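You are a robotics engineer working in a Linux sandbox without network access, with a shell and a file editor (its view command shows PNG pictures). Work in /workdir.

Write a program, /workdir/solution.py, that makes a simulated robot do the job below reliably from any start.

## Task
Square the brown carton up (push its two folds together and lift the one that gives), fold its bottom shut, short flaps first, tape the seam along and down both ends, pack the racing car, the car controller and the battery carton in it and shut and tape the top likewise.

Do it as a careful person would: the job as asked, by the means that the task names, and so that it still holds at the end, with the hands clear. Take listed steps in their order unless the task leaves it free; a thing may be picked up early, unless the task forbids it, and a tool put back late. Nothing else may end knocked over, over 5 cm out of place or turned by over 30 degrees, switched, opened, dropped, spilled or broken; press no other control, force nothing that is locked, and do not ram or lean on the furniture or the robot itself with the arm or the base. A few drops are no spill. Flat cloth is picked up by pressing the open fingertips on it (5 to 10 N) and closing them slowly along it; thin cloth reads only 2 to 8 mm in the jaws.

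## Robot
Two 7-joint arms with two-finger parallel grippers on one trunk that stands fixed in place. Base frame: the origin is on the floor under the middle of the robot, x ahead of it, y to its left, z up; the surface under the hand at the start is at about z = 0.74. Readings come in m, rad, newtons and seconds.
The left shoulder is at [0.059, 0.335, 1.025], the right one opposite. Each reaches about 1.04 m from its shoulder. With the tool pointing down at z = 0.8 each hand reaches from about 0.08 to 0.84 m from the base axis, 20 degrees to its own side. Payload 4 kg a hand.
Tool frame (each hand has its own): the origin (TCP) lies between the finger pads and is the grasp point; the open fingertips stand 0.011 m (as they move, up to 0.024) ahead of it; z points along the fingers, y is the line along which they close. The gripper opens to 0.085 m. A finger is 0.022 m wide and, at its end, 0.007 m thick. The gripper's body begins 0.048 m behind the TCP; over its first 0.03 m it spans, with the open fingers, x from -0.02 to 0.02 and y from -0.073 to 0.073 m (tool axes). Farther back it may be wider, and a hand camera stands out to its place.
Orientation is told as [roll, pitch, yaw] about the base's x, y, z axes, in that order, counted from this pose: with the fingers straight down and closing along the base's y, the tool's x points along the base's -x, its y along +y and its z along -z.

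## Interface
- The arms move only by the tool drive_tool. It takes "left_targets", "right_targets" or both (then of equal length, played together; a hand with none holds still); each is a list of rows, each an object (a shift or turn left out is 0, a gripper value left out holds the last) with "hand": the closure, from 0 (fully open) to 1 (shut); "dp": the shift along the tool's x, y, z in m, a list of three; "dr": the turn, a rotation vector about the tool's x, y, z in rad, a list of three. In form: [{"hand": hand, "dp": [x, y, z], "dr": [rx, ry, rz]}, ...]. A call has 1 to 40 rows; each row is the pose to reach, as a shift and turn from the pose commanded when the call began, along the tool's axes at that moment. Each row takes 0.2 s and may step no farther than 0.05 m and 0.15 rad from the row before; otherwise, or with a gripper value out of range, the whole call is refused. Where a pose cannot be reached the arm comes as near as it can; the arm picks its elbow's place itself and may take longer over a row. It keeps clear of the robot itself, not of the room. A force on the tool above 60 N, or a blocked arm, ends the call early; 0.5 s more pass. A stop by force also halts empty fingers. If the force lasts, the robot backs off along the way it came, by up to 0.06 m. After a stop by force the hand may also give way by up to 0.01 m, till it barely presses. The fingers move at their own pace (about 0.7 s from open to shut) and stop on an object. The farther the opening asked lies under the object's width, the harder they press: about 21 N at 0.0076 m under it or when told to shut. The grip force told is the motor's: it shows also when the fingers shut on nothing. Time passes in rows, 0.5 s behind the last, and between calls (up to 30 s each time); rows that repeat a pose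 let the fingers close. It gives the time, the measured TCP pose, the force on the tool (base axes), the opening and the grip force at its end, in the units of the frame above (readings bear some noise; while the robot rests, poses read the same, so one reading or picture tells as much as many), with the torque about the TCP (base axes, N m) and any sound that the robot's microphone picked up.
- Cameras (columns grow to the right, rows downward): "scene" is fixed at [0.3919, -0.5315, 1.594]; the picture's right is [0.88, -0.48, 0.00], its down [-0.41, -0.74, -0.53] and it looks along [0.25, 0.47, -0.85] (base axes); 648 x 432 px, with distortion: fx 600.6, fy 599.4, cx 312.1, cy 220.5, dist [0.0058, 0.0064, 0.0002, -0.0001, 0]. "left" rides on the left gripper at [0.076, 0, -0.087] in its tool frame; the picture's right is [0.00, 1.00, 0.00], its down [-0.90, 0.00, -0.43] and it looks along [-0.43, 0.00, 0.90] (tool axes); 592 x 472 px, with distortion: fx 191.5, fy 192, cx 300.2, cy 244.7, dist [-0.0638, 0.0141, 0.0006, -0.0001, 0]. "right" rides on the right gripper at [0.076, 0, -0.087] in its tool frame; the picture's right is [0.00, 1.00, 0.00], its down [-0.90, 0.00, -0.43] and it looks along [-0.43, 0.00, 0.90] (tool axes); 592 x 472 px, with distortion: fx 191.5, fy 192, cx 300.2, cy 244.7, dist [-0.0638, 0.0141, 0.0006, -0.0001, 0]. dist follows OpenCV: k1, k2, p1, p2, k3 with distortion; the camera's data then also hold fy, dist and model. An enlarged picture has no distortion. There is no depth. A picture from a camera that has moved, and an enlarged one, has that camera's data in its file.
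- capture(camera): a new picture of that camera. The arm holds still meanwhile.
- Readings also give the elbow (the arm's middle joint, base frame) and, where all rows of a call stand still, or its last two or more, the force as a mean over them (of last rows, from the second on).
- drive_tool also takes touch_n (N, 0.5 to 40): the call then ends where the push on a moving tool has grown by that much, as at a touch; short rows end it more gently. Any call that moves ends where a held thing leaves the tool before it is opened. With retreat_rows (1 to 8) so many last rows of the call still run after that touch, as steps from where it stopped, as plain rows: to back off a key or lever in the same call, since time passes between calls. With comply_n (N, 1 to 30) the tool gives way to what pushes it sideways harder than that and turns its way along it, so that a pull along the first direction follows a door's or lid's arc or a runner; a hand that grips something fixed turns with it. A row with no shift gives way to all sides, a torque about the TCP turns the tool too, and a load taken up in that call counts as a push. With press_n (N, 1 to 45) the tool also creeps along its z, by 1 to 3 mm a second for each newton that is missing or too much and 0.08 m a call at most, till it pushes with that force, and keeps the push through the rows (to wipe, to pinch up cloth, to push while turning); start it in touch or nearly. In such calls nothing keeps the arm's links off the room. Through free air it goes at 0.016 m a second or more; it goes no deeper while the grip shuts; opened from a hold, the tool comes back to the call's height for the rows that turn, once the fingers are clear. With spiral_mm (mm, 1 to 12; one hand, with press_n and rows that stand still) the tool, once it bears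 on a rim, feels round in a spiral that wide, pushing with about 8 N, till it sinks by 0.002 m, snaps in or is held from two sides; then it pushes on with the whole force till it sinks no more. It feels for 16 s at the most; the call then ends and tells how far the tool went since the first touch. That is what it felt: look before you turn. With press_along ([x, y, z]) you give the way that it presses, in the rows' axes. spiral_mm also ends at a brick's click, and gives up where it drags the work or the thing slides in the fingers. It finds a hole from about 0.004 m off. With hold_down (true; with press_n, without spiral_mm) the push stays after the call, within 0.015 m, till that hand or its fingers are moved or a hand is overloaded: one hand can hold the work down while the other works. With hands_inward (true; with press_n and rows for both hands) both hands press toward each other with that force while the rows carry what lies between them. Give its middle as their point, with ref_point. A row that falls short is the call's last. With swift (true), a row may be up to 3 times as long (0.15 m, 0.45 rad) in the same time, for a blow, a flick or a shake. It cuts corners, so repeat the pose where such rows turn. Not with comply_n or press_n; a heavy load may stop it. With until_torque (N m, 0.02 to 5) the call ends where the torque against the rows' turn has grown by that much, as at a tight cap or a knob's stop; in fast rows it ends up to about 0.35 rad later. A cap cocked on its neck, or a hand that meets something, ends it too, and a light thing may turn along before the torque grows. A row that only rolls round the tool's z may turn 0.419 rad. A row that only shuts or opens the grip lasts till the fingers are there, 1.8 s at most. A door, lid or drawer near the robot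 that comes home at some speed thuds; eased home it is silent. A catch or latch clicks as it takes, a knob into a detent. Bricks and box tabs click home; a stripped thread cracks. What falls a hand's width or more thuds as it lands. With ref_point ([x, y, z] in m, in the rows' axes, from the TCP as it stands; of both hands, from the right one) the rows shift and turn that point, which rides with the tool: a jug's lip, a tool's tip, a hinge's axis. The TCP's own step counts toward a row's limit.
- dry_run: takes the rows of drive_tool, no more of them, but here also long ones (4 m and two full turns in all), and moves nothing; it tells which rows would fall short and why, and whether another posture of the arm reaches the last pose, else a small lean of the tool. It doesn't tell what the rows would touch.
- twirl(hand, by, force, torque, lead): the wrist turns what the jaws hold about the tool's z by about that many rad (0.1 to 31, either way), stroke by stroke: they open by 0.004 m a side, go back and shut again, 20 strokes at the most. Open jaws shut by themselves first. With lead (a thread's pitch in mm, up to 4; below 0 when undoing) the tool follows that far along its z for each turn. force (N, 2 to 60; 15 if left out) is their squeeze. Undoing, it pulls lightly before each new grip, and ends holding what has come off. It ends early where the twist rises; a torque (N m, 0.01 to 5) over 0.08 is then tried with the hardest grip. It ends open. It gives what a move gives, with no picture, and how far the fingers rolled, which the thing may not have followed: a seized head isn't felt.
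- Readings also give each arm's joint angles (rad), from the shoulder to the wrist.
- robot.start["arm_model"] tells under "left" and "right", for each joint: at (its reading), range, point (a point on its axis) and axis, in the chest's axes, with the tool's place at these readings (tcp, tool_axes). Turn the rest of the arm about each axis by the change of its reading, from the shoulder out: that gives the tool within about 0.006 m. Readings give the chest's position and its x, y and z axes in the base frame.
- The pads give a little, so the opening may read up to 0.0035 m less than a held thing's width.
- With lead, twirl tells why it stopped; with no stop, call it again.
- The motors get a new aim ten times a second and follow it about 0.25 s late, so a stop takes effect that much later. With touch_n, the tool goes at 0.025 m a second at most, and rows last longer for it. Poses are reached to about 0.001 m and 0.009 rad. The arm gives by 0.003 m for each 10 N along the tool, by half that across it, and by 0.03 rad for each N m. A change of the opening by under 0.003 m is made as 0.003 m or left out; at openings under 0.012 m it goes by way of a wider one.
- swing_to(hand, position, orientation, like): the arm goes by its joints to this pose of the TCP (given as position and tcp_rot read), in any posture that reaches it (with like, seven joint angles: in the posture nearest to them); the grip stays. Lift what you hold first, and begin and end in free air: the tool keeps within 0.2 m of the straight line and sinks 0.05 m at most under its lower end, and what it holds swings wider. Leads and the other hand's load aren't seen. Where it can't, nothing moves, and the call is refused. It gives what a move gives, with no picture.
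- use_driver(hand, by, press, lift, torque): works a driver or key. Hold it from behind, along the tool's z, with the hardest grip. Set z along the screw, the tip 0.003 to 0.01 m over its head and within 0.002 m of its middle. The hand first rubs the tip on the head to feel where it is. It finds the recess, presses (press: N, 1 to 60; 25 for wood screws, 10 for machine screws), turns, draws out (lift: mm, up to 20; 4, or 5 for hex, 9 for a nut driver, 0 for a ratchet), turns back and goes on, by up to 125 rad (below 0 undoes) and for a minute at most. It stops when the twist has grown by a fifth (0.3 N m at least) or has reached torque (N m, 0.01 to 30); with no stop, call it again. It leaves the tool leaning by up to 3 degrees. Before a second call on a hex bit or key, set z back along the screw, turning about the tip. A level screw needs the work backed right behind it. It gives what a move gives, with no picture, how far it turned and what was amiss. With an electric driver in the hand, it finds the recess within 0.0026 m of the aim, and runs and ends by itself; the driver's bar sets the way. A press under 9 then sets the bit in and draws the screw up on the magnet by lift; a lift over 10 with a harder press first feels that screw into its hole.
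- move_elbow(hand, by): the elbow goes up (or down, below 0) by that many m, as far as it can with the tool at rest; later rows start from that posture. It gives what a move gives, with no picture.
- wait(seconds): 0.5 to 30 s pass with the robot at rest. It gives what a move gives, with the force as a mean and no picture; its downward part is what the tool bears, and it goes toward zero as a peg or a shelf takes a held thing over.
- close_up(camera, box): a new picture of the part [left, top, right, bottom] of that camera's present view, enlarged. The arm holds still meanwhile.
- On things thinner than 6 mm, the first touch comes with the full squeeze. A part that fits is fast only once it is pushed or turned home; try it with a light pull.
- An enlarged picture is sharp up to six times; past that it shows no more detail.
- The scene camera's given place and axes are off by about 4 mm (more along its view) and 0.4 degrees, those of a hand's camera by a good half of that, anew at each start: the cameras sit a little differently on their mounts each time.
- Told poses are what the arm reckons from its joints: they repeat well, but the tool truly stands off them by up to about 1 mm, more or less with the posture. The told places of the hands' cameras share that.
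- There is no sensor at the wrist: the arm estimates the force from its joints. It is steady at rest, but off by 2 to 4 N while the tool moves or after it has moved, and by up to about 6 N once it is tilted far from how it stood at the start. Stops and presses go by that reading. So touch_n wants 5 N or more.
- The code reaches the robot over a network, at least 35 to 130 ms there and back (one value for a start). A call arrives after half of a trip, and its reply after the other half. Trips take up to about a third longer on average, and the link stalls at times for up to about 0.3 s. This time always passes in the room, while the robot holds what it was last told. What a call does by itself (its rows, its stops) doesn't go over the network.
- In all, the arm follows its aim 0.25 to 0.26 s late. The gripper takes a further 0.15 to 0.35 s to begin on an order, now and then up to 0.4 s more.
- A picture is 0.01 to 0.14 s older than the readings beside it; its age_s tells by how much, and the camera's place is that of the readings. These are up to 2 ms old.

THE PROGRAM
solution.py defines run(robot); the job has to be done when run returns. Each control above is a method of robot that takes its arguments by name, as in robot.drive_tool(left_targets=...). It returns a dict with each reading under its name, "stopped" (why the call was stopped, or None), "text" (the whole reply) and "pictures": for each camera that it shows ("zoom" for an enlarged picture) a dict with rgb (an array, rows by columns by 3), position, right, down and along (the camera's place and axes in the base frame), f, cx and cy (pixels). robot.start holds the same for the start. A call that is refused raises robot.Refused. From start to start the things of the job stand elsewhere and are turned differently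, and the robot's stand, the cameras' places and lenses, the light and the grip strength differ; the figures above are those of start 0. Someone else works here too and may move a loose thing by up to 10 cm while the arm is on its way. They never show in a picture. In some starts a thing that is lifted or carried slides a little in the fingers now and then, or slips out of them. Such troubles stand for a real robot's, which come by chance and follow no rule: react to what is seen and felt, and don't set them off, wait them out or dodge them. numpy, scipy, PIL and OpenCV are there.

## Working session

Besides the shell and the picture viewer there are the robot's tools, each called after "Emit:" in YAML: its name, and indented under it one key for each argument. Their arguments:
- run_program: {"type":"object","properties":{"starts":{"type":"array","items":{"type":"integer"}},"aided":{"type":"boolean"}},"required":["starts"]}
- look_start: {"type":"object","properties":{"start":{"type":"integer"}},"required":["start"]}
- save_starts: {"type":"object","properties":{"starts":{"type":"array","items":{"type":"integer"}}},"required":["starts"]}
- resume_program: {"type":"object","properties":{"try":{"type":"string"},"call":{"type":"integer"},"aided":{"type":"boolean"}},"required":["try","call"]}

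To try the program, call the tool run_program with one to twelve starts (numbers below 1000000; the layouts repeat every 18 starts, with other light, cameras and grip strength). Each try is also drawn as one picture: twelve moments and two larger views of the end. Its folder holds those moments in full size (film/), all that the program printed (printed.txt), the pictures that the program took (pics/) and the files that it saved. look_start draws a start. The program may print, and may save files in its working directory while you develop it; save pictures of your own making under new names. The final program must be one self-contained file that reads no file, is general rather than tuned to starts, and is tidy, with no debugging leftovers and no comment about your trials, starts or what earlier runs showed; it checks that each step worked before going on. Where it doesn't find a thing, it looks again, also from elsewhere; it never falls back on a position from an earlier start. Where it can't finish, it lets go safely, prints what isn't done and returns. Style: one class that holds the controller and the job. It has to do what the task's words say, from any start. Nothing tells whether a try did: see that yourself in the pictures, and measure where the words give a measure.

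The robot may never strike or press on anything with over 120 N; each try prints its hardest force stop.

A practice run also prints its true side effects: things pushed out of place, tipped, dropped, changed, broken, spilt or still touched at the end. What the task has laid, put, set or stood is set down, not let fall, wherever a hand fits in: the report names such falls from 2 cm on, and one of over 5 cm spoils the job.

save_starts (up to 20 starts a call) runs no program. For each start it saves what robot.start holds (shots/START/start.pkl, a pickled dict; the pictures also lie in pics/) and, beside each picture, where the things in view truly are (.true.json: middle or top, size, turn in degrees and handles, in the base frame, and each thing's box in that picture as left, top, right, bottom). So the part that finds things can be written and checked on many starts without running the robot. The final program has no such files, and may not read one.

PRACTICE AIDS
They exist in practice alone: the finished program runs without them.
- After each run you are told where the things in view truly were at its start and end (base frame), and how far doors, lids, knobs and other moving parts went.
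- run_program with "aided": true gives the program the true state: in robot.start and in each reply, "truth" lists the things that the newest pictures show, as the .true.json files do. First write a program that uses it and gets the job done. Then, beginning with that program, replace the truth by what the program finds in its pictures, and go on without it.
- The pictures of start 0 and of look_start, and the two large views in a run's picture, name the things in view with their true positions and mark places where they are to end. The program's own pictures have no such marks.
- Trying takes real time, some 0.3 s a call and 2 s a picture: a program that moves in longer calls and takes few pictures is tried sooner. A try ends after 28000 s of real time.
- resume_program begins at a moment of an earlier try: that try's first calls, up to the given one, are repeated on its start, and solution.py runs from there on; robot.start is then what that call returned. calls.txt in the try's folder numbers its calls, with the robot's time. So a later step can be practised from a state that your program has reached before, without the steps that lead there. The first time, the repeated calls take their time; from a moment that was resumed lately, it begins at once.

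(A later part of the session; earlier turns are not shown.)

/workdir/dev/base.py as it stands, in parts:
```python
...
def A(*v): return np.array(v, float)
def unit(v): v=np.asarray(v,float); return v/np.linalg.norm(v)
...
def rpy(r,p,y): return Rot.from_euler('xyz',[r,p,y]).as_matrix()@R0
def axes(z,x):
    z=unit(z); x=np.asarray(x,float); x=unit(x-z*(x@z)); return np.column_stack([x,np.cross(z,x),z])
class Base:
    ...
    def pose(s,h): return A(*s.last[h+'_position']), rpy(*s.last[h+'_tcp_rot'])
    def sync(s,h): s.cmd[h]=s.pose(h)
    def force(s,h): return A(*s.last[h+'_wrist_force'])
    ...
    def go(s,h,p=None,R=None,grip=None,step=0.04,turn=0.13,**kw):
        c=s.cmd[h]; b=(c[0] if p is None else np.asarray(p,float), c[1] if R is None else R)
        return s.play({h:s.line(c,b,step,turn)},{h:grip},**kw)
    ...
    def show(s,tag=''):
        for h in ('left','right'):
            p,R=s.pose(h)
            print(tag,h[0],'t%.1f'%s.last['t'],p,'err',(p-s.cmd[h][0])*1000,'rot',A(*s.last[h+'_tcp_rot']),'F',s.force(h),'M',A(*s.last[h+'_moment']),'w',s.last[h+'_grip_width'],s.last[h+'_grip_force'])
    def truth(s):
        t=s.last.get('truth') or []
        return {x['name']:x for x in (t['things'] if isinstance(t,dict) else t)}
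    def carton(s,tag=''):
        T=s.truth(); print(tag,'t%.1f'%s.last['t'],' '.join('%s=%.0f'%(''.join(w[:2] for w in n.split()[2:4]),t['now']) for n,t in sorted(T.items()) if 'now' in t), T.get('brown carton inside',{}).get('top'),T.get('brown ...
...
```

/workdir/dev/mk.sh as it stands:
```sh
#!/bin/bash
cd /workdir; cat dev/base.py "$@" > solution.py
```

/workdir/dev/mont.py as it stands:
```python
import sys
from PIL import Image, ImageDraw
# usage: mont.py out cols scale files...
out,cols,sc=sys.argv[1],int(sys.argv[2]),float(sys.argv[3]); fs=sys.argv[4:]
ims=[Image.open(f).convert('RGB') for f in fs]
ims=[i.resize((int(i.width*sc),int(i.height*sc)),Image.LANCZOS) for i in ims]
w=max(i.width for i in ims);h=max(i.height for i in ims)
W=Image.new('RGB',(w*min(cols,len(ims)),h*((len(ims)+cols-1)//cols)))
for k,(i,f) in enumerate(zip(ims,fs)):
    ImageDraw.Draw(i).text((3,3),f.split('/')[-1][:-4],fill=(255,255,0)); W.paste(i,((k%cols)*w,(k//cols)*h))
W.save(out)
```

Emit:
resume_program:
  try: "006_start13"
  call: 7
  aided: true

```text
start 13: the program ran to its end; ended at 31 s after 22 calls; force stops 0; side effects: parcel is still touched; parcel right is still touched; parcel back is still touched; parcel left is still touched; picture: runs/007_start13/film.png
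truly, at the start (base frame, m): brown carton middle [0.652, -0.14, 0.742], turned -82.0 degrees; racing car middle [0.596, 0.073, 0.758], turned 126.0 degrees; brown carton inside top [0.608, -0.146, 0.828], turned -82.0 degrees; car controller middle [0.718, 0.102, 0.756], turned 115.0 degrees; battery carton middle [0.861, 0.111, 0.766], turned 143.0 degrees; brown carton back bottom flap middle [0.584, -0.321, 0.752], turned to 0.0 degrees (shut 90.0, open 0.0); brown carton front bottom flap middle [0.559, -0.153, 0.742], turned to 0.0 degrees (shut 90.0, open 0.0); brown carton left bottom flap middle [0.558, -0.118, 0.749], turned to 0.0 degrees (shut 90.0, open 0.0); brown carton right bottom flap middle [0.593, -0.356, 0.745], turned to -0.0 degrees (shut 90.0, open 0.0); brown carton back wall middle [0.677, -0.308, 0.752], turned to 178.0 degrees (shut 90.0, open 0.0); brown carton left wall middle [0.647, -0.105, 0.749], turned to 2.0 degrees (shut 90.0, open 0.0); brown carton right wall middle [0.682, -0.343, 0.745], turned to 2.0 degrees (shut 90.0, open 0.0); spoiler middle [0.665, 0.255, 0.771], turned -90.0 degrees; lamp bar middle [0.62, 0.328, 0.76], turned -90.0 degrees; brown carton back top flap middle [0.77, -0.294, 0.752], turned to 0.0 degrees (shut 90.0, open 0.0); brown carton left top flap middle [0.736, -0.092, 0.749], turned to 0.0 degrees (shut 90.0, open 0.0)
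truly, at the end (base frame, m): racing car middle [0.594, 0.078, 0.758], turned 125.0 degrees; car controller middle [0.718, 0.102, 0.756], turned 115.0 degrees; battery carton middle [0.861, 0.111, 0.766], turned 143.0 degrees; brown carton left wall middle [0.512, -0.05, 0.749], turned to 2.0 degrees (shut 90.0, open 0.0); brown carton right wall middle [0.482, -0.288, 0.745], turned to 2.0 degrees (shut 90.0, open 0.0); brown carton back wall middle [0.486, -0.253, 0.752], turned to 178.0 degrees (shut 90.0, open 0.0); brown carton left bottom flap middle [0.423, -0.038, 0.749], turned to 0.0 degrees (shut 90.0, open 0.0); brown carton right bottom flap middle [0.392, -0.276, 0.745], turned to -0.0 degrees (shut 90.0, open 0.0); brown carton left top flap middle [0.602, -0.061, 0.749], turned to -0.0 degrees (shut 90.0, open 0.0); brown carton right top flap middle [0.571, -0.299, 0.745], turned to -0.0 degrees (shut 90.0, open 0.0); brown carton back bottom flap middle [0.393, -0.241, 0.752], turned to 0.0 degrees (shut 90.0, open 0.0); brown carton back top flap middle [0.579, -0.265, 0.752], turned to 0.0 degrees (shut 90.0, open 0.0); brown carton front bottom flap middle [0.415, -0.072, 0.742], turned to 0.1 degrees (shut 90.0, open 0.0); brown carton front top flap middle [0.601, -0.097, 0.742], turned to 0.0 degrees (shut 90.0, open 0.0); red tape gun middle [0.591, -0.563, 0.769], turned 28.0 degrees; spoiler middle [0.665, 0.255, 0.771], turned -90.0 degrees
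truly, parts that move: brown carton back bottom flap turns from 90 (shut) to 0 (open) degrees: 0 at the start, 0 to 0 on the way, 0 at the end; brown carton front bottom flap turns from 90 (shut) to 0 (open) degrees: 0 at the start, 0 to 0.1 on the way, 0.1 at the end; brown carton left bottom flap turns from 90 (shut) to 0 (open) degrees: 0 at the start, 0 to 0 on the way, 0 at the end; brown carton right bottom flap turns from 90 (shut) to 0 (open) degrees: -0 at the start, -0 to -0 on the way, -0 at the end; brown carton back wall turns from 90 (shut) to 0 (open) degrees: 178 at the start, 178 to 178 on the way, 178 at the end; brown carton left wall turns from 90 (shut) to 0 (open) degrees: 2 at the start, 2 to 2 on the way, 2 at the end; brown carton right wall turns from 90 (shut) to 0 (open) degrees: 2 at the start, 2 to 2 on the way, 2 at the end; brown carton back top flap turns from 90 (shut) to 0 (open) degrees: 0 at the start, 0 to 0 on the way, 0 at the end
0.086, 0.742]
2 0.2161 -0.2164 0.7649 0.7651 [ 0.6  0.6 -0.6] [1.  1.3 0.9]
 t22.2 babo=0 bato=0 bawa=178 frbo=0 frto=0 lebo=0 leto=-0 lewa=2 ribo=-0 rito=-0 riwa=2 [0.462, -0.08, 0.828] -97.0 [0.506, -0.085, 0.742]
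3 0.2158 -0.2162 0.7648 0.7652 [ 0.5  3.1 -0.1] [ 0.7 -2.2  1.3]
 t23.0 babo=0 bato=0 bawa=178 frbo=0 frto=0 lebo=0 leto=-0 lewa=2 ribo=-0 rito=-0 riwa=2 [0.463, -0.08, 0.828] -97.0 [0.507, -0.085, 0.742]
4 0.2159 -0.2159 0.7648 0.7652 [0.4 5.5 0.3] [ 0.6 -4.2  0.9]
 t23.8 babo=0 bato=0 bawa=178 frbo=0 frto=0 lebo=0 leto=-0 lewa=2 ribo=-0 rito=-0 riwa=2 [0.462, -0.08, 0.828] -97.0 [0.507, -0.085, 0.742]
5 0.2162 -0.2154 0.7646 0.7652 [1.  7.3 0.7] [-0.1 -6.7  0.2]
 t24.6 babo=0 bato=0 bawa=178 frbo=0 frto=0 lebo=0 leto=-0 lewa=2 ribo=-0 rito=-0 riwa=2 [0.463, -0.079, 0.828] -97.0 [0.507, -0.085, 0.742]
6 0.2161 -0.2153 0.7647 0.7653 [ 0.7 10.9  1.9] [ -0.7 -10.    0.2]
 t25.3 babo=0 bato=0 bawa=178 frbo=0 frto=0 lebo=0 leto=-0 lewa=2 ribo=-0 rito=-0 riwa=2 [0.463, -0.079, 0.828] -97.0 [0.507, -0.085, 0.742]
7 0.2160 -0.2152 0.7647 0.7653 [ 1.3 13.1  2.2] [ -1.3 -13.    0.4]
 t26.1 babo=0 bato=0 bawa=178 frbo=0 frto=0 lebo=0 leto=-0 lewa=2 ribo=-0 rito=-0 riwa=2 [0.463, -0.079, 0.828] -97.0 [0.507, -0.085, 0.742]
8 0.2161 -0.2151 0.7647 0.7653 [ 1.  16.1  2.8] [ -1.2 -15.    2. ]
 t26.9 babo=0 bato=0 bawa=178 frbo=0 frto=0 lebo=0 leto=-0 lewa=2 ribo=-0 rito=-0 riwa=2 [0.463, -0.079, 0.828] -97.0 [0.507, -0.085, 0.742]
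9 0.2160 -0.2150 0.7648 0.7653 [ 1.5 18.3  2.9] [ -2.2 -17.7   2.5]
 t27.6 babo=0 bato=0 bawa=178 frbo=0 frto=0 lebo=0 leto=-0 lewa=2 ribo=-0 rito=-0 riwa=2 [0.463, -0.079, 0.828] -97.0 [0.507, -0.085, 0.742]
10 0.2160 -0.2149 0.7648 0.7654 [ 1.9 19.7  3. ] [ -2.  -20.7   2.6]
 t28.4 babo=0 bato=0 bawa=178 frbo=0 frto=0 lebo=0 leto=-0 lewa=2 ribo=-0 rito=-0 riwa=2 [0.463, -0.079, 0.828] -97.0 [0.507, -0.085, 0.742]
11 0.2158 -0.2148 0.765 0.7656 [ 1.6 22.4  4. ] [ -3.2 -23.1   2.6]
 t29.2 babo=0 bato=0 bawa=178 frbo=0 frto=0 lebo=0 leto=-0 lewa=2 ribo=-0 rito=-0 riwa=2 [0.463, -0.079, 0.828] -97.0 [0.507, -0.085, 0.742]
12 0.2159 -0.2145 0.7651 0.7656 [ 1.9 25.8  4.9] [ -2.7 -26.4   2.4]
 t30.0 babo=0 bato=0 bawa=178 frbo=0 frto=0 lebo=0 leto=-0 lewa=2 ribo=-0 rito=-0 riwa=2 [0.464, -0.079, 0.828] -97.0 [0.508, -0.085, 0.742]
13 0.2160 -0.2144 0.765 0.7657 [ 1.2 28.6  5.7] [ -3.2 -28.    2.2]
 t30.8 babo=0 bato=0 bawa=178 frbo=0 frto=0 lebo=0 leto=-0 lewa=2 ribo=-0 rito=-0 riwa=2 [0.464, -0.079, 0.828] -97.0 [0.508, -0.084, 0.742]
```

```bash
cd /workdir; head -3 runs/007*/printed.txt; tail -n 4 runs/007*/calls.txt; cat > dev/e2.py <<'EOF'
Z=A(0,0,1); X=A(1,0,0); Y=A(0,1,0)
def flat_pose(T):
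    t=T['brown carton back wall']; ax=A(*t['axis']); d=unit(A(ax[1],-ax[0],0))
    return A(*t['pivot'])*A(1,1,0)+0.205*d, math.atan2(d[1],d[0])
def run(robot):
    s=Base(robot); s.show()
    a=1.45; d=A(math.cos(a),math.sin(a),0)
    p0=s.cmd['right'][0].copy()
    for th in (2,4,6,9,12,16,20,25,30,40,50,60,70,80,90,100):
        t=math.radians(th)
        s.go('right',p0+0.17*(1-math.cos(t))*d+0.17*math.sin(t)*Z,step=0.01)
        print(th,s.pose('left')[0],s.pose('right')[0],s.force('left'),s.force('right')); s.carton()
        if abs(s.force('left')[1])>50: break
    s.show()
    robot.capture(camera='left'); robot.capture(camera='right')
EOF
dev/mk.sh dev/kin.py dev/e2.py
```

```text
True dict_keys([])
[ 0.4957 -0.1695  0.    ] 1.4501726582147938
NOTE t16.3 ["stopped in row 1 (left hand): the force on the tool changed by as much as was asked; the commanded pose now lies on the row's line, as far along as the tool got"]
26 30.0 s drive_tool
27 30.8 s drive_tool
28 30.8 s capture
29 30.9 s capture
```

Emit:
resume_program:
  try: "007_start13"
  call: 27
  aided: true

```text
start 13: the program ran to its end; ended at 50 s after 18 calls; force stops 0; side effects: parcel right is still touched; parcel left is still touched; picture: runs/008_start13/film.png
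truly, at the start (base frame, m): brown carton middle [0.652, -0.14, 0.742], turned -82.0 degrees; racing car middle [0.596, 0.073, 0.758], turned 126.0 degrees; brown carton inside top [0.608, -0.146, 0.828], turned -82.0 degrees; car controller middle [0.718, 0.102, 0.756], turned 115.0 degrees; battery carton middle [0.861, 0.111, 0.766], turned 143.0 degrees; brown carton back bottom flap middle [0.584, -0.321, 0.752], turned to 0.0 degrees (shut 90.0, open 0.0); brown carton front bottom flap middle [0.559, -0.153, 0.742], turned to 0.0 degrees (shut 90.0, open 0.0); brown carton left bottom flap middle [0.558, -0.118, 0.749], turned to 0.0 degrees (shut 90.0, open 0.0); brown carton right bottom flap middle [0.593, -0.356, 0.745], turned to -0.0 degrees (shut 90.0, open 0.0); brown carton back wall middle [0.677, -0.308, 0.752], turned to 178.0 degrees (shut 90.0, open 0.0); brown carton left wall middle [0.647, -0.105, 0.749], turned to 2.0 degrees (shut 90.0, open 0.0); brown carton right wall middle [0.682, -0.343, 0.745], turned to 2.0 degrees (shut 90.0, open 0.0); spoiler middle [0.665, 0.255, 0.771], turned -90.0 degrees; lamp bar middle [0.62, 0.328, 0.76], turned -90.0 degrees; brown carton back top flap middle [0.77, -0.294, 0.752], turned to 0.0 degrees (shut 90.0, open 0.0); brown carton left top flap middle [0.736, -0.092, 0.749], turned to 0.0 degrees (shut 90.0, open 0.0)
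truly, at the end (base frame, m): brown carton middle [0.504, -0.071, 0.742], turned -100.0 degrees; racing car middle [0.596, 0.093, 0.758], turned 141.0 degrees; car controller middle [0.718, 0.102, 0.756], turned 115.0 degrees; battery carton middle [0.861, 0.111, 0.766], turned 143.0 degrees; brown carton left wall middle [0.523, 0.035, 0.828], turned to 80.0 degrees (shut 90.0, open 0.0); brown carton left top flap middle [0.611, 0.018, 0.828], turned to 0.9 degrees (shut 90.0, open 0.0); brown carton right wall middle [0.48, -0.205, 0.827], turned to 80.0 degrees (shut 90.0, open 0.0); brown carton left bottom flap middle [0.434, 0.051, 0.828], turned to 0.0 degrees (shut 90.0, open 0.0); brown carton back wall middle [0.499, -0.099, 0.913], turned to 100.0 degrees (shut 90.0, open 0.0); brown carton right bottom flap middle [0.391, -0.189, 0.827], turned to -0.1 degrees (shut 90.0, open 0.0); brown carton right top flap middle [0.568, -0.221, 0.827], turned to -0.1 degrees (shut 90.0, open 0.0); brown carton back bottom flap middle [0.406, -0.083, 0.913], turned to 0.1 degrees (shut 90.0, open 0.0); brown carton back top flap middle [0.591, -0.116, 0.913], turned to 0.1 degrees (shut 90.0, open 0.0); brown carton front top flap middle [0.596, -0.087, 0.742], turned to 0.5 degrees (shut 90.0, open 0.0); brown carton front bottom flap middle [0.412, -0.054, 0.743], turned to 1.2 degrees (shut 90.0, open 0.0); spoiler middle [0.665, 0.255, 0.771], turned -90.0 degrees
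truly, parts that move: brown carton back bottom flap turns from 90 (shut) to 0 (open) degrees: 0 at the start, 0 to 0.1 on the way, 0.1 at the end; brown carton front bottom flap turns from 90 (shut) to 0 (open) degrees: 0 at the start, 0 to 1.2 on the way, 1.2 at the end; brown carton left bottom flap turns from 90 (shut) to 0 (open) degrees: 0 at the start, 0 to 0 on the way, 0 at the end; brown carton right bottom flap turns from 90 (shut) to 0 (open) degrees: -0 at the start, -0.1 to -0 on the way, -0.1 at the end; brown carton back wall turns from 90 (shut) to 0 (open) degrees: 178 at the start, 99.3 to 178 on the way, 100 at the end; brown carton left wall turns from 90 (shut) to 0 (open) degrees: 2 at the start, 2 to 80.7 on the way, 80 at the end; brown carton right wall turns from 90 (shut) to 0 (open) degrees: 2 at the start, 2 to 80.7 on the way, 80 at the end; brown carton back top flap turns from 90 (shut) to 0 (open) degrees: 0 at the start, 0 to 0.1 on the way, 0.1 at the end
=-0 riwa=28 [0.464, -0.079, 0.828] -97.0 [0.508, -0.085, 0.742]
30 [0.5242 0.0452 0.7647] [ 0.4733 -0.3558  0.8551] [ 3.4 28.   3.9] [ -3.2 -22.   10.5]
 t38.5 babo=0 bato=0 bawa=146 frbo=0 frto=0 lebo=0 leto=-0 lewa=34 ribo=-0 rito=-0 riwa=34 [0.464, -0.08, 0.828] -97.0 [0.508, -0.085, 0.742]
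40 [0.521  0.0289 0.7658] [ 0.4754 -0.3324  0.8754] [2.1 9.5 0.9] [ -1.8 -10.8   1.4]
 t39.7 babo=0 bato=0 bawa=126 frbo=0 frto=0 lebo=0 leto=0 lewa=54 ribo=-0 rito=-0 riwa=54 [0.461, -0.096, 0.832] -97.0 [0.505, -0.104, 0.745]
50 [0.5227 0.0348 0.7675] [ 0.4767 -0.3189  0.8972] [ 0.8 19.4  5.3] [ -1.7 -21.1   1. ]
 t40.9 babo=0 bato=0 bawa=125 frbo=0 frto=0 lebo=0 leto=0 lewa=55 ribo=-0 rito=-0 riwa=55 [0.462, -0.089, 0.839] -97.0 [0.505, -0.103, 0.753]
60 [0.5249 0.0419 0.7697] [ 0.479  -0.3032  0.9154] [-0.8 30.8  9.2] [ -3.8 -34.3   4.4]
 t42.1 babo=0 bato=0 bawa=122 frbo=0 frto=0 lebo=0 leto=0 lewa=58 ribo=-0 rito=-0 riwa=58 [0.463, -0.084, 0.844] -97.0 [0.506, -0.102, 0.758]
70 [0.5277 0.0485 0.7712] [ 0.4858 -0.2897  0.9299] [-0.6 41.7  8.5] [ -4.7 -41.4   8.9]
 t43.2 babo=0 bato=0 bawa=120 frbo=0 frto=0 lebo=0 leto=0 lewa=60 ribo=-0 rito=-0 riwa=60 None None [0.508, -0.102, 0.762]
NOTE t44.8 ['stops so far: 1', 'stopped in row 3 (right hand): the arm was blocked; the commanded pose is now the measured one']
80 [0.5298 0.0474 0.7723] [ 0.5036 -0.2905  0.9401] [ 1.   1.2 -0.5] [-0.8 -2.2 -1.5]
 t44.8 babo=0 bato=0 bawa=129 frbo=0 frto=0 lebo=0 leto=1 lewa=51 ribo=-0 rito=-0 riwa=51 None None [0.518, -0.085, 0.769]
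NOTE t47.5 ['stops so far: 2', 'stopped in row 8 (right hand): the arm was blocked; the commanded pose is now the measured one']
90 [0.5328 0.0584 0.7764] [ 0.4728 -0.2552  0.936 ] [0.4 2.7 1.1] [-1.  -4.7 -1.2]
 t47.5 babo=0 bato=0 bawa=111 frbo=1 frto=0 lebo=0 leto=1 lewa=69 ribo=-0 rito=-0 riwa=69 [0.459, -0.061, 0.837] -100.0 [0.501, -0.076, 0.751]
NOTE t50.1 ['stops so far: 3', 'stopped in row 8 (right hand): the arm was blocked; the commanded pose is now the measured one']
100 [0.5368 0.0654 0.7787] [ 0.4747 -0.2248  0.9354] [1.4 3.3 1. ] [-0.5 -3.4  2.9]
 t50.1 babo=0 bato=0 bawa=99 frbo=1 frto=0 lebo=0 leto=1 lewa=81 ribo=-0 rito=-0 riwa=81 [0.459, -0.064, 0.828] -100.0 [0.503, -0.072, 0.742]
 l t50.1 [0.5368 0.0654 0.7787] err [13.  20.7 13.7] rot [-0.049  0.459  1.435] F [1.4 3.3 1. ] M [-0.27  0.08 -0.19] w 0.0 13.3
 r t50.1 [ 0.4747 -0.2248  0.9354] err [0. 0. 0.] rot [-0.049 -0.276 -1.717] F [-0.5 -3.4  2.9] M [0.   0.3  0.02] w 0.0 18.8
```

```bash
cd /workdir; head -n 16 runs/008*/printed.txt
```

```text
 l t30.8 [0.5238 0.0447 0.765 ] err [0. 0. 0.] rot [ 0.005 -0.037  1.464] F [ 1.2 28.6  5.7] M [ 0.41 -0.04  0.03] w 0.0 13.6
 r t30.8 [ 0.4692 -0.3823  0.7654] err [0. 0. 0.] rot [-0.003 -0.033 -1.707] F [ -3.2 -28.    2.2] M [-0.37  0.05  0.06] w 0.0 13.5
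2 [0.5238 0.0448 0.765 ] [ 0.4691 -0.3818  0.7709] [ 2.6 28.1  4.9] [ -4.6 -29.1   0.1]
 t31.5 babo=0 bato=0 bawa=176 frbo=0 frto=0 lebo=0 leto=-0 lewa=4 ribo=-0 rito=-0 riwa=4 [0.464, -0.079, 0.828] -97.0 [0.508, -0.084, 0.742]
4 [0.5239 0.0449 0.765 ] [ 0.4688 -0.3812  0.7769] [ 2.7 28.2  4.9] [ -5.4 -30.9   0.3]
 t32.3 babo=0 bato=0 bawa=174 frbo=0 frto=0 lebo=0 leto=-0 lewa=6 ribo=-0 rito=-0 riwa=6 [0.464, -0.079, 0.828] -97.0 [0.508, -0.084, 0.742]
6 [0.5239 0.0449 0.765 ] [ 0.4694 -0.3804  0.7833] [ 2.7 28.2  4.8] [ -4.1 -29.7   3. ]
 t33.1 babo=0 bato=0 bawa=172 frbo=0 frto=0 lebo=0 leto=-0 lewa=8 ribo=-0 rito=-0 riwa=8 [0.464, -0.079, 0.828] -97.0 [0.508, -0.084, 0.742]
9 [0.5239 0.0451 0.7649] [ 0.4695 -0.379   0.7924] [ 2.8 28.4  4.7] [ -3.8 -28.3   2.8]
 t33.8 babo=0 bato=0 bawa=169 frbo=0 frto=0 lebo=0 leto=-0 lewa=11 ribo=-0 rito=-0 riwa=11 [0.464, -0.079, 0.828] -97.0 [0.508, -0.084, 0.742]
12 [0.5242 0.0454 0.7649] [ 0.4698 -0.3772  0.802 ] [ 2.6 28.7  5.4] [ -4.2 -27.1   3.6]
 t34.6 babo=0 bato=0 bawa=166 frbo=0 frto=0 lebo=0 leto=-0 lewa=14 ribo=-0 rito=-0 riwa=14 [0.464, -0.079, 0.828] -97.0 [0.508, -0.084, 0.742]
16 [0.5242 0.0455 0.7649] [ 0.4702 -0.374   0.814 ] [ 2.9 28.7  4.8] [ -4.8 -26.    6.5]
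 t35.6 babo=0 bato=0 bawa=161 frbo=0 frto=0 lebo=0 leto=-0 lewa=19 ribo=-0 rito=-0 riwa=19 [0.464, -0.079, 0.828] -97.0 [0.508, -0.084, 0.742]
20 [0.5242 0.0454 0.7649] [ 0.4709 -0.3698  0.826 ] [ 3.2 28.5  4.3] [ -4.  -23.9   9.5]
 t36.6 babo=0 bato=0 bawa=157 frbo=0 frto=0 lebo=0 leto=-0 lewa=23 ribo=-0 rito=-0 riwa=23 [0.464, -0.079, 0.828] -97.0 [0.508, -0.084, 0.742]
```

View /workdir/runs/008_start13/film.png

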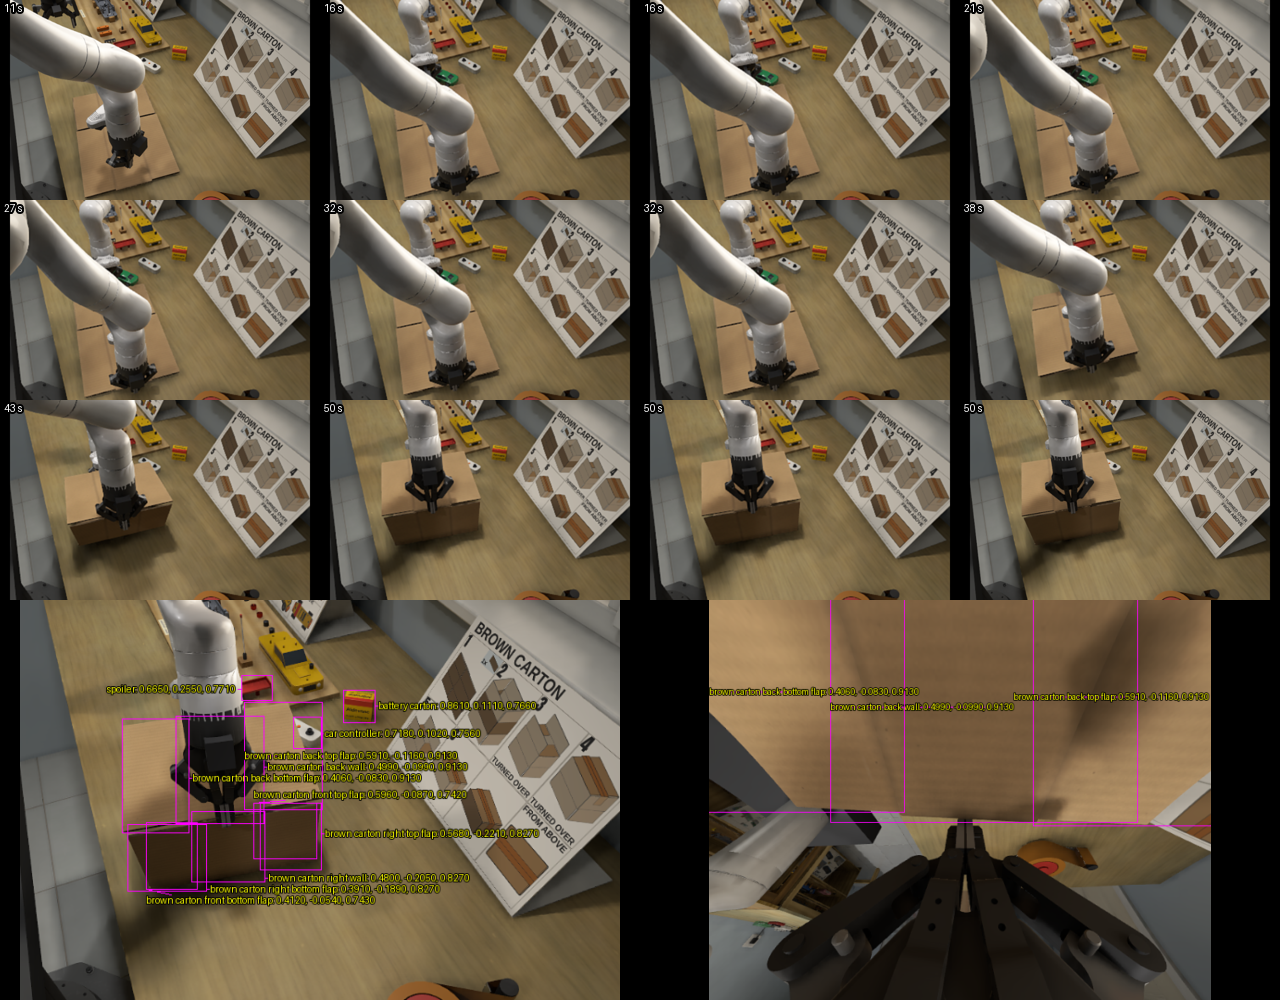

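```bash
cd /workdir; tail -n 3 runs/008*/calls.txt; cat > dev/e2.py <<'EOF'
Z=A(0,0,1); X=A(1,0,0); Y=A(0,1,0)
def run(robot):
    s=Base(robot)
    def see(tag):
        robot.capture(camera='scene'); s.last=robot.wait(seconds=1.0); s.carton(tag)
    s.go('right',s.cmd['right'][0]-0.03*Y,step=0.01); see('r back3')
    s.go('right',s.cmd['right'][0]-0.12*Y+0.05*Z,step=0.01); see('r back15')
    s.sync('left')
    s.go('left',s.cmd['left'][0]+0.03*Y+0.08*Z,rpy(0,0.3,1.57)); s.go('left',A(0.4,0.25,1.0),rpy(0,0,1.57)); see('free'); s.last=robot.wait(seconds=5);s.carton()
    for n,t in s.truth().items():
        if 'brown' in n: print(n,{k:v for k,v in t.items() if k in('centre','pivot','axis','handles')})
EOF
dev/mk.sh dev/kin.py dev/e2.py
```

```text
43 50.1 s drive_tool
44 50.2 s capture
45 50.3 s capture
```

Emit:
resume_program:
  try: "008_start13"
  call: 43
  aided: true

```text
start 13: the program ran to its end; ended at 69 s after 11 calls; force stops 0; side effects: none; picture: runs/009_start13/film.png
truly, at the start (base frame, m): brown carton middle [0.652, -0.14, 0.742], turned -82.0 degrees; racing car middle [0.596, 0.073, 0.758], turned 126.0 degrees; brown carton inside top [0.608, -0.146, 0.828], turned -82.0 degrees; car controller middle [0.718, 0.102, 0.756], turned 115.0 degrees; battery carton middle [0.861, 0.111, 0.766], turned 143.0 degrees; brown carton back bottom flap middle [0.584, -0.321, 0.752], turned to 0.0 degrees (shut 90.0, open 0.0); brown carton front bottom flap middle [0.559, -0.153, 0.742], turned to 0.0 degrees (shut 90.0, open 0.0); brown carton left bottom flap middle [0.558, -0.118, 0.749], turned to 0.0 degrees (shut 90.0, open 0.0); brown carton right bottom flap middle [0.593, -0.356, 0.745], turned to -0.0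 degrees (shut 90.0, open 0.0); brown carton back wall middle [0.677, -0.308, 0.752], turned to 178.0 degrees (shut 90.0, open 0.0); brown carton left wall middle [0.647, -0.105, 0.749], turned to 2.0 degrees (shut 90.0, open 0.0); brown carton right wall middle [0.682, -0.343, 0.745], turned to 2.0 degrees (shut 90.0, open 0.0); spoiler middle [0.665, 0.255, 0.771], turned -90.0 degrees; lamp bar middle [0.62, 0.328, 0.76], turned -90.0 degrees; brown carton back top flap middle [0.77, -0.294, 0.752], turned to 0.0 degrees (shut 90.0, open 0.0); brown carton left top flap middle [0.736, -0.092, 0.749], turned to 0.0 degrees (shut 90.0, open 0.0)
truly, at the end (base frame, m): racing car middle [0.596, 0.093, 0.758], turned 141.0 degrees; brown carton inside top [0.462, -0.06, 0.828], turned -100.0 degrees; car controller middle [0.718, 0.102, 0.756], turned 115.0 degrees; battery carton middle [0.861, 0.111, 0.766], turned 143.0 degrees; brown carton back wall middle [0.479, -0.22, 0.814], turned to 156.2 degrees (shut 90.0, open 0.0); brown carton right wall middle [0.472, -0.263, 0.776], turned to 23.8 degrees (shut 90.0, open 0.0); brown carton back top flap middle [0.572, -0.236, 0.814], turned to 0.1 degrees (shut 90.0, open 0.0); brown carton right top flap middle [0.561, -0.278, 0.776], turned to -0.1 degrees (shut 90.0, open 0.0); brown carton back bottom flap middle [0.387, -0.204, 0.814], turned to 0.1 degrees (shut 90.0, open 0.0); brown carton right bottom flap middle [0.383, -0.248, 0.776], turned to -0.1 degrees (shut 90.0, open 0.0); red tape gun middle [0.591, -0.563, 0.769], turned 28.0 degrees; brown carton left bottom flap middle [0.424, -0.01, 0.78], turned to 0.0 degrees (shut 90.0, open 0.0); bumper middle [0.62, 0.392, 0.762], turned -90.0 degrees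; brown carton left wall middle [0.513, -0.025, 0.78], turned to 23.8 degrees (shut 90.0, open 0.0); bumper middle [0.62, 0.442, 0.762], turned -90.0 degrees; brown carton front bottom flap middle [0.413, -0.051, 0.743], turned to 1.2 degrees (shut 90.0, open 0.0)
truly, parts that move: brown carton back bottom flap turns from 90 (shut) to 0 (open) degrees: 0 at the start, 0 to 0.1 on the way, 0.1 at the end; brown carton front bottom flap turns from 90 (shut) to 0 (open) degrees: 0 at the start, 0 to 1.2 on the way, 1.2 at the end; brown carton left bottom flap turns from 90 (shut) to 0 (open) degrees: 0 at the start, 0 to 0 on the way, 0 at the end; brown carton right bottom flap turns from 90 (shut) to 0 (open) degrees: -0 at the start, -0.1 to -0 on the way, -0.1 at the end; brown carton back wall turns from 90 (shut) to 0 (open) degrees: 178 at the start, 99.3 to 178 on the way, 156.2 at the end; brown carton left wall turns from 90 (shut) to 0 (open) degrees: 2 at the start, 2 to 80.7 on the way, 23.8 at the end; brown carton right wall turns from 90 (shut) to 0 (open) degrees: 2 at the start, 2 to 80.7 on the way, 23.8 at the end; brown carton back top flap turns from 90 (shut) to 0 (open) degrees: 0 at the start, 0 to 0.1 on the way, 0.1 at the end
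NOTE t51.5 ['stops so far: 3']
r back3 t53.2 babo=0 bato=0 bawa=156 frbo=1 lebo=0 leto=1 lewa=24 ribo=-0 rito=-0 riwa=24 None None None
NOTE t56.5 ['stops so far: 3']
r back15 t58.2 babo=0 bato=0 bawa=156 frbo=1 lebo=0 leto=1 lewa=24 ribo=-0 rito=-0 riwa=24 [0.462, -0.06, 0.828] -100.0 None
NOTE t59.4 ['stops so far: 3']
NOTE t61.5 ['stops so far: 3']
free t63.2 babo=0 bato=0 bawa=156 frbo=1 lebo=0 lewa=24 ribo=-0 rito=-0 riwa=24 [0.462, -0.06, 0.828] -100.0 None
 t68.8 babo=0 bato=0 bawa=156 frbo=1 lebo=0 lewa=24 ribo=-0 rito=-0 riwa=24 [0.462, -0.06, 0.828] -100.0 None
brown carton inside {}
brown carton back wall {'centre': [0.479, -0.22, 0.814], 'axis': [-0.99, 0.17, 0.0], 'pivot': [0.459, -0.339, 0.812]}
brown carton right wall {'centre': [0.472, -0.263, 0.776], 'axis': [-0.99, 0.17, 0.0], 'pivot': [0.485, -0.185, 0.743]}
brown carton back top flap {'centre': [0.572, -0.236, 0.814], 'handles': [[0.606, -0.242, 0.814]], 'axis': [0.17, 0.99, 0.0], 'pivot': [0.529, -0.229, 0.814]}
brown carton right top flap {'centre': [0.561, -0.278, 0.776], 'handles': [[0.595, -0.284, 0.776]], 'axis': [-0.15, -0.9, 0.4], 'pivot': [0.518, -0.271, 0.776]}
brown carton back bottom flap {'centre': [0.387, -0.204, 0.814], 'handles': [[0.346, -0.237, 0.814]], 'axis': [-0.17, -0.99, 0.0], 'pivot': [0.429, -0.212, 0.814]}
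brown carton right bottom flap {'centre': [0.383, -0.248, 0.776], 'handles': [[0.353, -0.217, 0.765]], 'axis': [0.15, 0.9, -0.4], 'pivot': [0.426, -0.255, 0.776]}
brown carton left bottom flap {'centre': [0.424, -0.01, 0.78], 'handles': [[0.386, -0.028, 0.791]], 'axis': [-0.15, -0.9, 0.4], 'pivot': [0.467, -0.017, 0.78]}
brown carton left wall {'centre': [0.513, -0.025, 0.78], 'axis': [-0.99, 0.17, 0.0], 'pivot': [0.5, -0.102, 0.813]}
brown carton front bottom flap {'centre': [0.413, -0.051, 0.743], 'handles': [[0.385, -0.007, 0.743]], 'axis': [0.17, 0.99, 0.0], 'pivot': [0.456, -0.059, 0.742]}
```

```bash
cd /workdir; head -n 6 runs/009*/printed.txt
```

```text
NOTE t51.5 ['stops so far: 3']
r back3 t53.2 babo=0 bato=0 bawa=156 frbo=1 lebo=0 leto=1 lewa=24 ribo=-0 rito=-0 riwa=24 None None None
NOTE t56.5 ['stops so far: 3']
r back15 t58.2 babo=0 bato=0 bawa=156 frbo=1 lebo=0 leto=1 lewa=24 ribo=-0 rito=-0 riwa=24 [0.462, -0.06, 0.828] -100.0 None
NOTE t59.4 ['stops so far: 3']
NOTE t61.5 ['stops so far: 3']
```

```bash
cd /workdir
cat > dev/e3.py <<'EOF'
Z=A(0,0,1); X=A(1,0,0); Y=A(0,1,0)
GU=-0.038
def gun_pose(P,al,s_dir=-X):
    """TCP pose with roller centre at P, handle inclined al"""
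    al=math.radians(al); u=-(math.cos(al)*s_dir+math.sin(al)*Z); v=-math.sin(al)*s_dir+math.cos(al)*Z; w=np.cross(u,v)
    return P+(GU-0.1415)*u+(-0.0175+0.050)*v, axes(-w,-u)
def run(robot):
    s=Base(robot)
    c=A(0.591,-0.563,0.769); a=math.radians(28); u=A(math.cos(a),math.sin(a),0); v=A(-u[1],u[0],0)
    P=c+GU*u-0.0175*v; R=rpy(0,0,a)
    s.go('right',P+0.1*Z,R,grip=0.3); s.go('right',P); s.go('right',grip=1); s.last=robot.wait(seconds=0.5); s.show('grip')
    s.go('right',P+0.03*Z,step=0.01); s.last=robot.wait(seconds=0.5); s.show('lift'); print(s.truth().get('red tape gun'))
    s.go('right',P+0.15*Z,step=0.02)
    p,R=gun_pose(A(0.60,-0.25,0.80),70)
    s.go('right',p,R,step=0.02,turn=0.1); s.last=robot.wait(seconds=0.5); s.show('up'); print(s.last['right_joint angles'],s.last['right_elbow'])
    RL=axes([0.3,-0.6,-0.75],[0,0,1])
    s.go('left',A(0.52,-0.12,0.85),RL,grip=1)
    s.go('left',A(0.52,-0.12,0.785))
    s.go('left',A(0.52,-0.12,0.75),touch_n=8); s.go('left',s.cmd['left'][0]-0.003*Z); s.show('hold')
    s.last=robot.capture(camera='left') | {k:v for k,v in s.last.items() if k not in('truth',)}; print(s.truth().get('red tape gun'))
    robot.capture(camera='scene')
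EOF
dev/mk.sh dev/kin.py dev/e3.py
```

```text
(no output)
```

Emit:
resume_program:
  try: "006_start13"
  call: 7
  aided: true

```text
start 13: the program ran to its end; ended at 33 s after 15 calls; force stops 0; side effects: parcel left is still touched; picture: runs/010_start13/film.png
truly, at the start (base frame, m): brown carton middle [0.652, -0.14, 0.742], turned -82.0 degrees; racing car middle [0.596, 0.073, 0.758], turned 126.0 degrees; brown carton inside top [0.608, -0.146, 0.828], turned -82.0 degrees; car controller middle [0.718, 0.102, 0.756], turned 115.0 degrees; battery carton middle [0.861, 0.111, 0.766], turned 143.0 degrees; brown carton back bottom flap middle [0.584, -0.321, 0.752], turned to 0.0 degrees (shut 90.0, open 0.0); brown carton front bottom flap middle [0.559, -0.153, 0.742], turned to 0.0 degrees (shut 90.0, open 0.0); brown carton left bottom flap middle [0.558, -0.118, 0.749], turned to 0.0 degrees (shut 90.0, open 0.0); brown carton right bottom flap middle [0.593, -0.356, 0.745], turned to -0.0 degrees (shut 90.0, open 0.0); brown carton back wall middle [0.677, -0.308, 0.752], turned to 178.0 degrees (shut 90.0, open 0.0); brown carton left wall middle [0.647, -0.105, 0.749], turned to 2.0 degrees (shut 90.0, open 0.0); brown carton right wall middle [0.682, -0.343, 0.745], turned to 2.0 degrees (shut 90.0, open 0.0); spoiler middle [0.665, 0.255, 0.771], turned -90.0 degrees; lamp bar middle [0.62, 0.328, 0.76], turned -90.0 degrees; brown carton back top flap middle [0.77, -0.294, 0.752], turned to 0.0 degrees (shut 90.0, open 0.0); brown carton left top flap middle [0.736, -0.092, 0.749], turned to 0.0 degrees (shut 90.0, open 0.0)
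truly, at the end (base frame, m): racing car middle [0.594, 0.078, 0.758], turned 125.0 degrees; brown carton inside top [0.463, -0.081, 0.828], turned -97.0 degrees; car controller middle [0.718, 0.102, 0.756], turned 115.0 degrees; battery carton middle [0.861, 0.111, 0.766], turned 143.0 degrees; brown carton left wall middle [0.511, -0.051, 0.749], turned to 2.0 degrees (shut 90.0, open 0.0); brown carton front top flap middle [0.6, -0.098, 0.742], turned to 0.0 degrees (shut 90.0, open 0.0); brown carton left top flap middle [0.6, -0.062, 0.749], turned to -0.0 degrees (shut 90.0, open 0.0); brown carton front bottom flap middle [0.414, -0.075, 0.742], turned to 0.1 degrees (shut 90.0, open 0.0); brown carton left bottom flap middle [0.422, -0.04, 0.749], turned to 0.0 degrees (shut 90.0, open 0.0); brown carton back wall middle [0.486, -0.255, 0.752], turned to 178.0 degrees (shut 90.0, open 0.0); brown carton back top flap middle [0.579, -0.266, 0.752], turned to 0.0 degrees (shut 90.0, open 0.0); brown carton right wall middle [0.482, -0.29, 0.745], turned to 2.0 degrees (shut 90.0, open 0.0); brown carton back bottom flap middle [0.393, -0.243, 0.752], turned to 0.0 degrees (shut 90.0, open 0.0); brown carton right top flap middle [0.571, -0.301, 0.745], turned to -0.0 degrees (shut 90.0, open 0.0); brown carton right bottom flap middle [0.393, -0.279, 0.745], turned to -0.0 degrees (shut 90.0, open 0.0); red tape gun middle [0.591, -0.563, 0.769], turned 28.0 degrees
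truly, parts that move: brown carton back bottom flap turns from 90 (shut) to 0 (open) degrees: 0 at the start, 0 to 0 on the way, 0 at the end; brown carton front bottom flap turns from 90 (shut) to 0 (open) degrees: 0 at the start, 0 to 0.1 on the way, 0.1 at the end; brown carton left bottom flap turns from 90 (shut) to 0 (open) degrees: 0 at the start, 0 to 0 on the way, 0 at the end; brown carton right bottom flap turns from 90 (shut) to 0 (open) degrees: -0 at the start, -0 to -0 on the way, -0 at the end; brown carton back wall turns from 90 (shut) to 0 (open) degrees: 178 at the start, 178 to 178 on the way, 178 at the end; brown carton left wall turns from 90 (shut) to 0 (open) degrees: 2 at the start, 2 to 2 on the way, 2 at the end; brown carton right wall turns from 90 (shut) to 0 (open) degrees: 2 at the start, 2 to 2 on the way, 2 at the end; brown carton back top flap turns from 90 (shut) to 0 (open) degrees: 0 at the start, 0 to 0 on the way, 0 at the end
NOTE t15.2 ['right hand out of reach, approached as far as the arm can: row 11 (row 11: joint 7 at its end (1 is at the shoulder); short by 0.008 m and 0.052 rad)']
NOTE t16.0 ['right hand out of reach, approached as far as the arm can: row 1 (row 1: joint 7 at its end (1 is at the shoulder); short by 0.021 m and 0.0 rad)']
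grip l t18.7 [0.4198 0.1998 0.9497] err [-0.1  0.1  0. ] rot [0.    0.    1.567] F [ 1.3 -0.2 -0.7] M [-0.11  0.12  0.05] w 0.0853 0.1
grip r t18.7 [ 0.5556 -0.5722  0.8539] err [ 0.1  0.3 -0.2] rot [-0.002  0.005  0.312] F [ 0.2 -0.1  0.8] M [ 0.08  0.17 -0.05] w 0.0 18.8
NOTE t19.4 ['right hand out of reach, approached as far as the arm can: row 1 (row 1: joint 7 at its end (1 is at the shoulder); short by 0.005 m and 0.0 rad)']
lift l t20.5 [0.4198 0.1998 0.9497] err [-0.1  0.1  0. ] rot [0.    0.    1.567] F [ 1.2 -0.3 -0.7] M [-0.09  0.11  0.05] w 0.0853 0.0
lift r t20.5 [ 0.5549 -0.5736  0.8509] err [ 0.4  0.4 -0.2] rot [-0.002  0.005  0.312] F [-0.9 -0.2  0.7] M [0.11 0.02 0.03] w 0.0 18.6
{'name': 'red tape gun', 'centre': [0.591, -0.563, 0.769], 'size': [0.307, 0.125, 0.058], 'yaw': 28.0, 'tilt': 0, 'foot_top_z': [0.74, 0.798], 'handles': [[0.517, -0.622, 0.769]]}
NOTE t21.4 ['right hand out of reach, approached as far as the arm can: row 1 (row 1: joint 6, 7 at its end (1 is at the shoulder); short by 0.01 m and 0.0 rad)']
up l t27.6 [0.4198 0.1998 0.9497] err [-0.1  0.1  0. ] rot [0.    0.    1.567] F [ 1.3 -0.1 -0.6] M [-0.05  0.14  0.04] w 0.0853 0.1
up r t27.6 [ 0.5694 -0.2503  0.9795] err [ 0.2526 -0.3    -0.2905] rot [ 1.555  1.22  -0.021] F [0.1 3.6 0.3] M [-0.24 -0.27 -0.12] w 0.0 19.0
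[-0.976, 1.803, -1.745, 1.405, 0.319, 1.176, 1.78] [0.2801, -0.677, 0.9341]
NOTE t32.3 ["stopped in row 1 (left hand): the force on the tool changed by as much as was asked; the commanded pose now lies on the row's line, as far along as the tool got"]
hold l t33.1 [ 0.5205 -0.1199  0.7778] err [ 0.  -0.2  2.8] rot [0.003 0.731 2.037] F [1.7 0.  5.7] M [ 0.05  0.25 -0.35] w 0.0 12.5
hold r t33.1 [ 0.5693 -0.2503  0.9796] err [ 0.1526 -0.3    -0.1905] rot [ 1.555  1.22  -0.021] F [-1.3  2.1  0.2] M [-0.18 -0.22 -0.26] w 0.0 18.6
{'name': 'red tape gun', 'centre': [0.591, -0.563, 0.769], 'size': [0.307, 0.125, 0.058], 'yaw': 28.0, 'tilt': 0, 'foot_top_z': [0.74, 0.798], 'handles': [[0.517, -0.622, 0.769]]}
```

```bash
cd /workdir; python3 dev/mont.py tmp/m.png 2 1 $(ls runs/010*/pics/*.png | tail -n 2); tail -n 3 runs/010*/calls.txt
```

```text
20 33.1 s drive_tool
21 33.2 s capture
22 33.3 s capture
```

View /workdir/tmp/m.png

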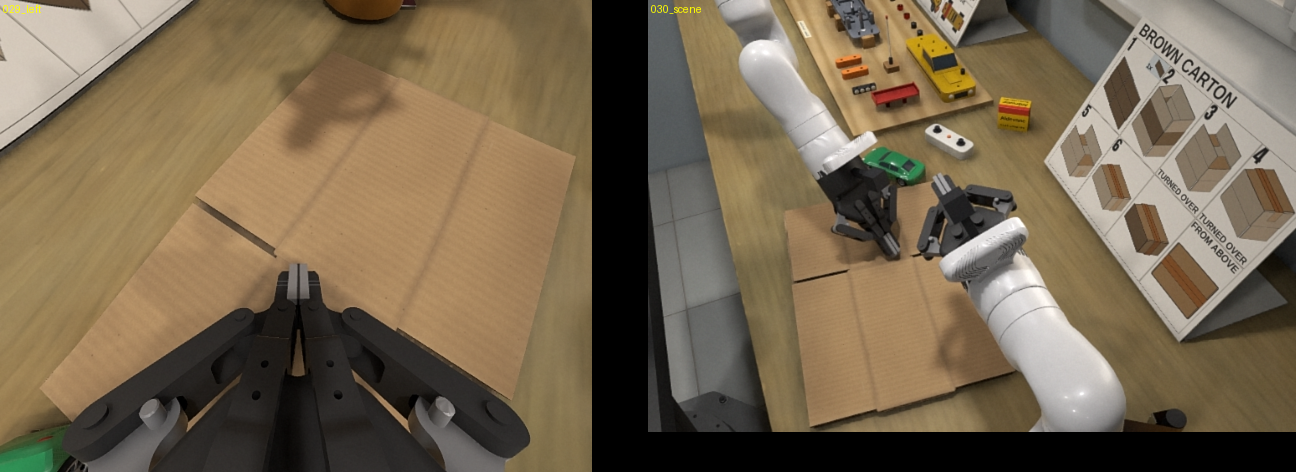

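```bash
cd /workdir; sed -i 's/axes(-w,-u)/axes(-w,u)/; s/R=rpy(0,0,a)/R=rpy(0,0,a-math.pi)/' dev/e3.py; sed -i "s/    robot.capture(camera='scene')/    robot.capture(camera='scene'); robot.capture(camera='right')/" dev/e3.py; dev/mk.sh dev/kin.py dev/e3.py
cat > dev/last.sh <<'EOF'
#!/bin/bash
# montage of last n pics of newest run
cd /workdir; D=$(ls -d runs/* | tail -n 1); python3 dev/mont.py tmp/m.png ${2:-3} ${3:-1} $(ls $D/pics/*.png | tail -n $1); tail -n 1 $D/calls.txt; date
EOF
chmod +x dev/last.sh
```

```text
(no output)
```

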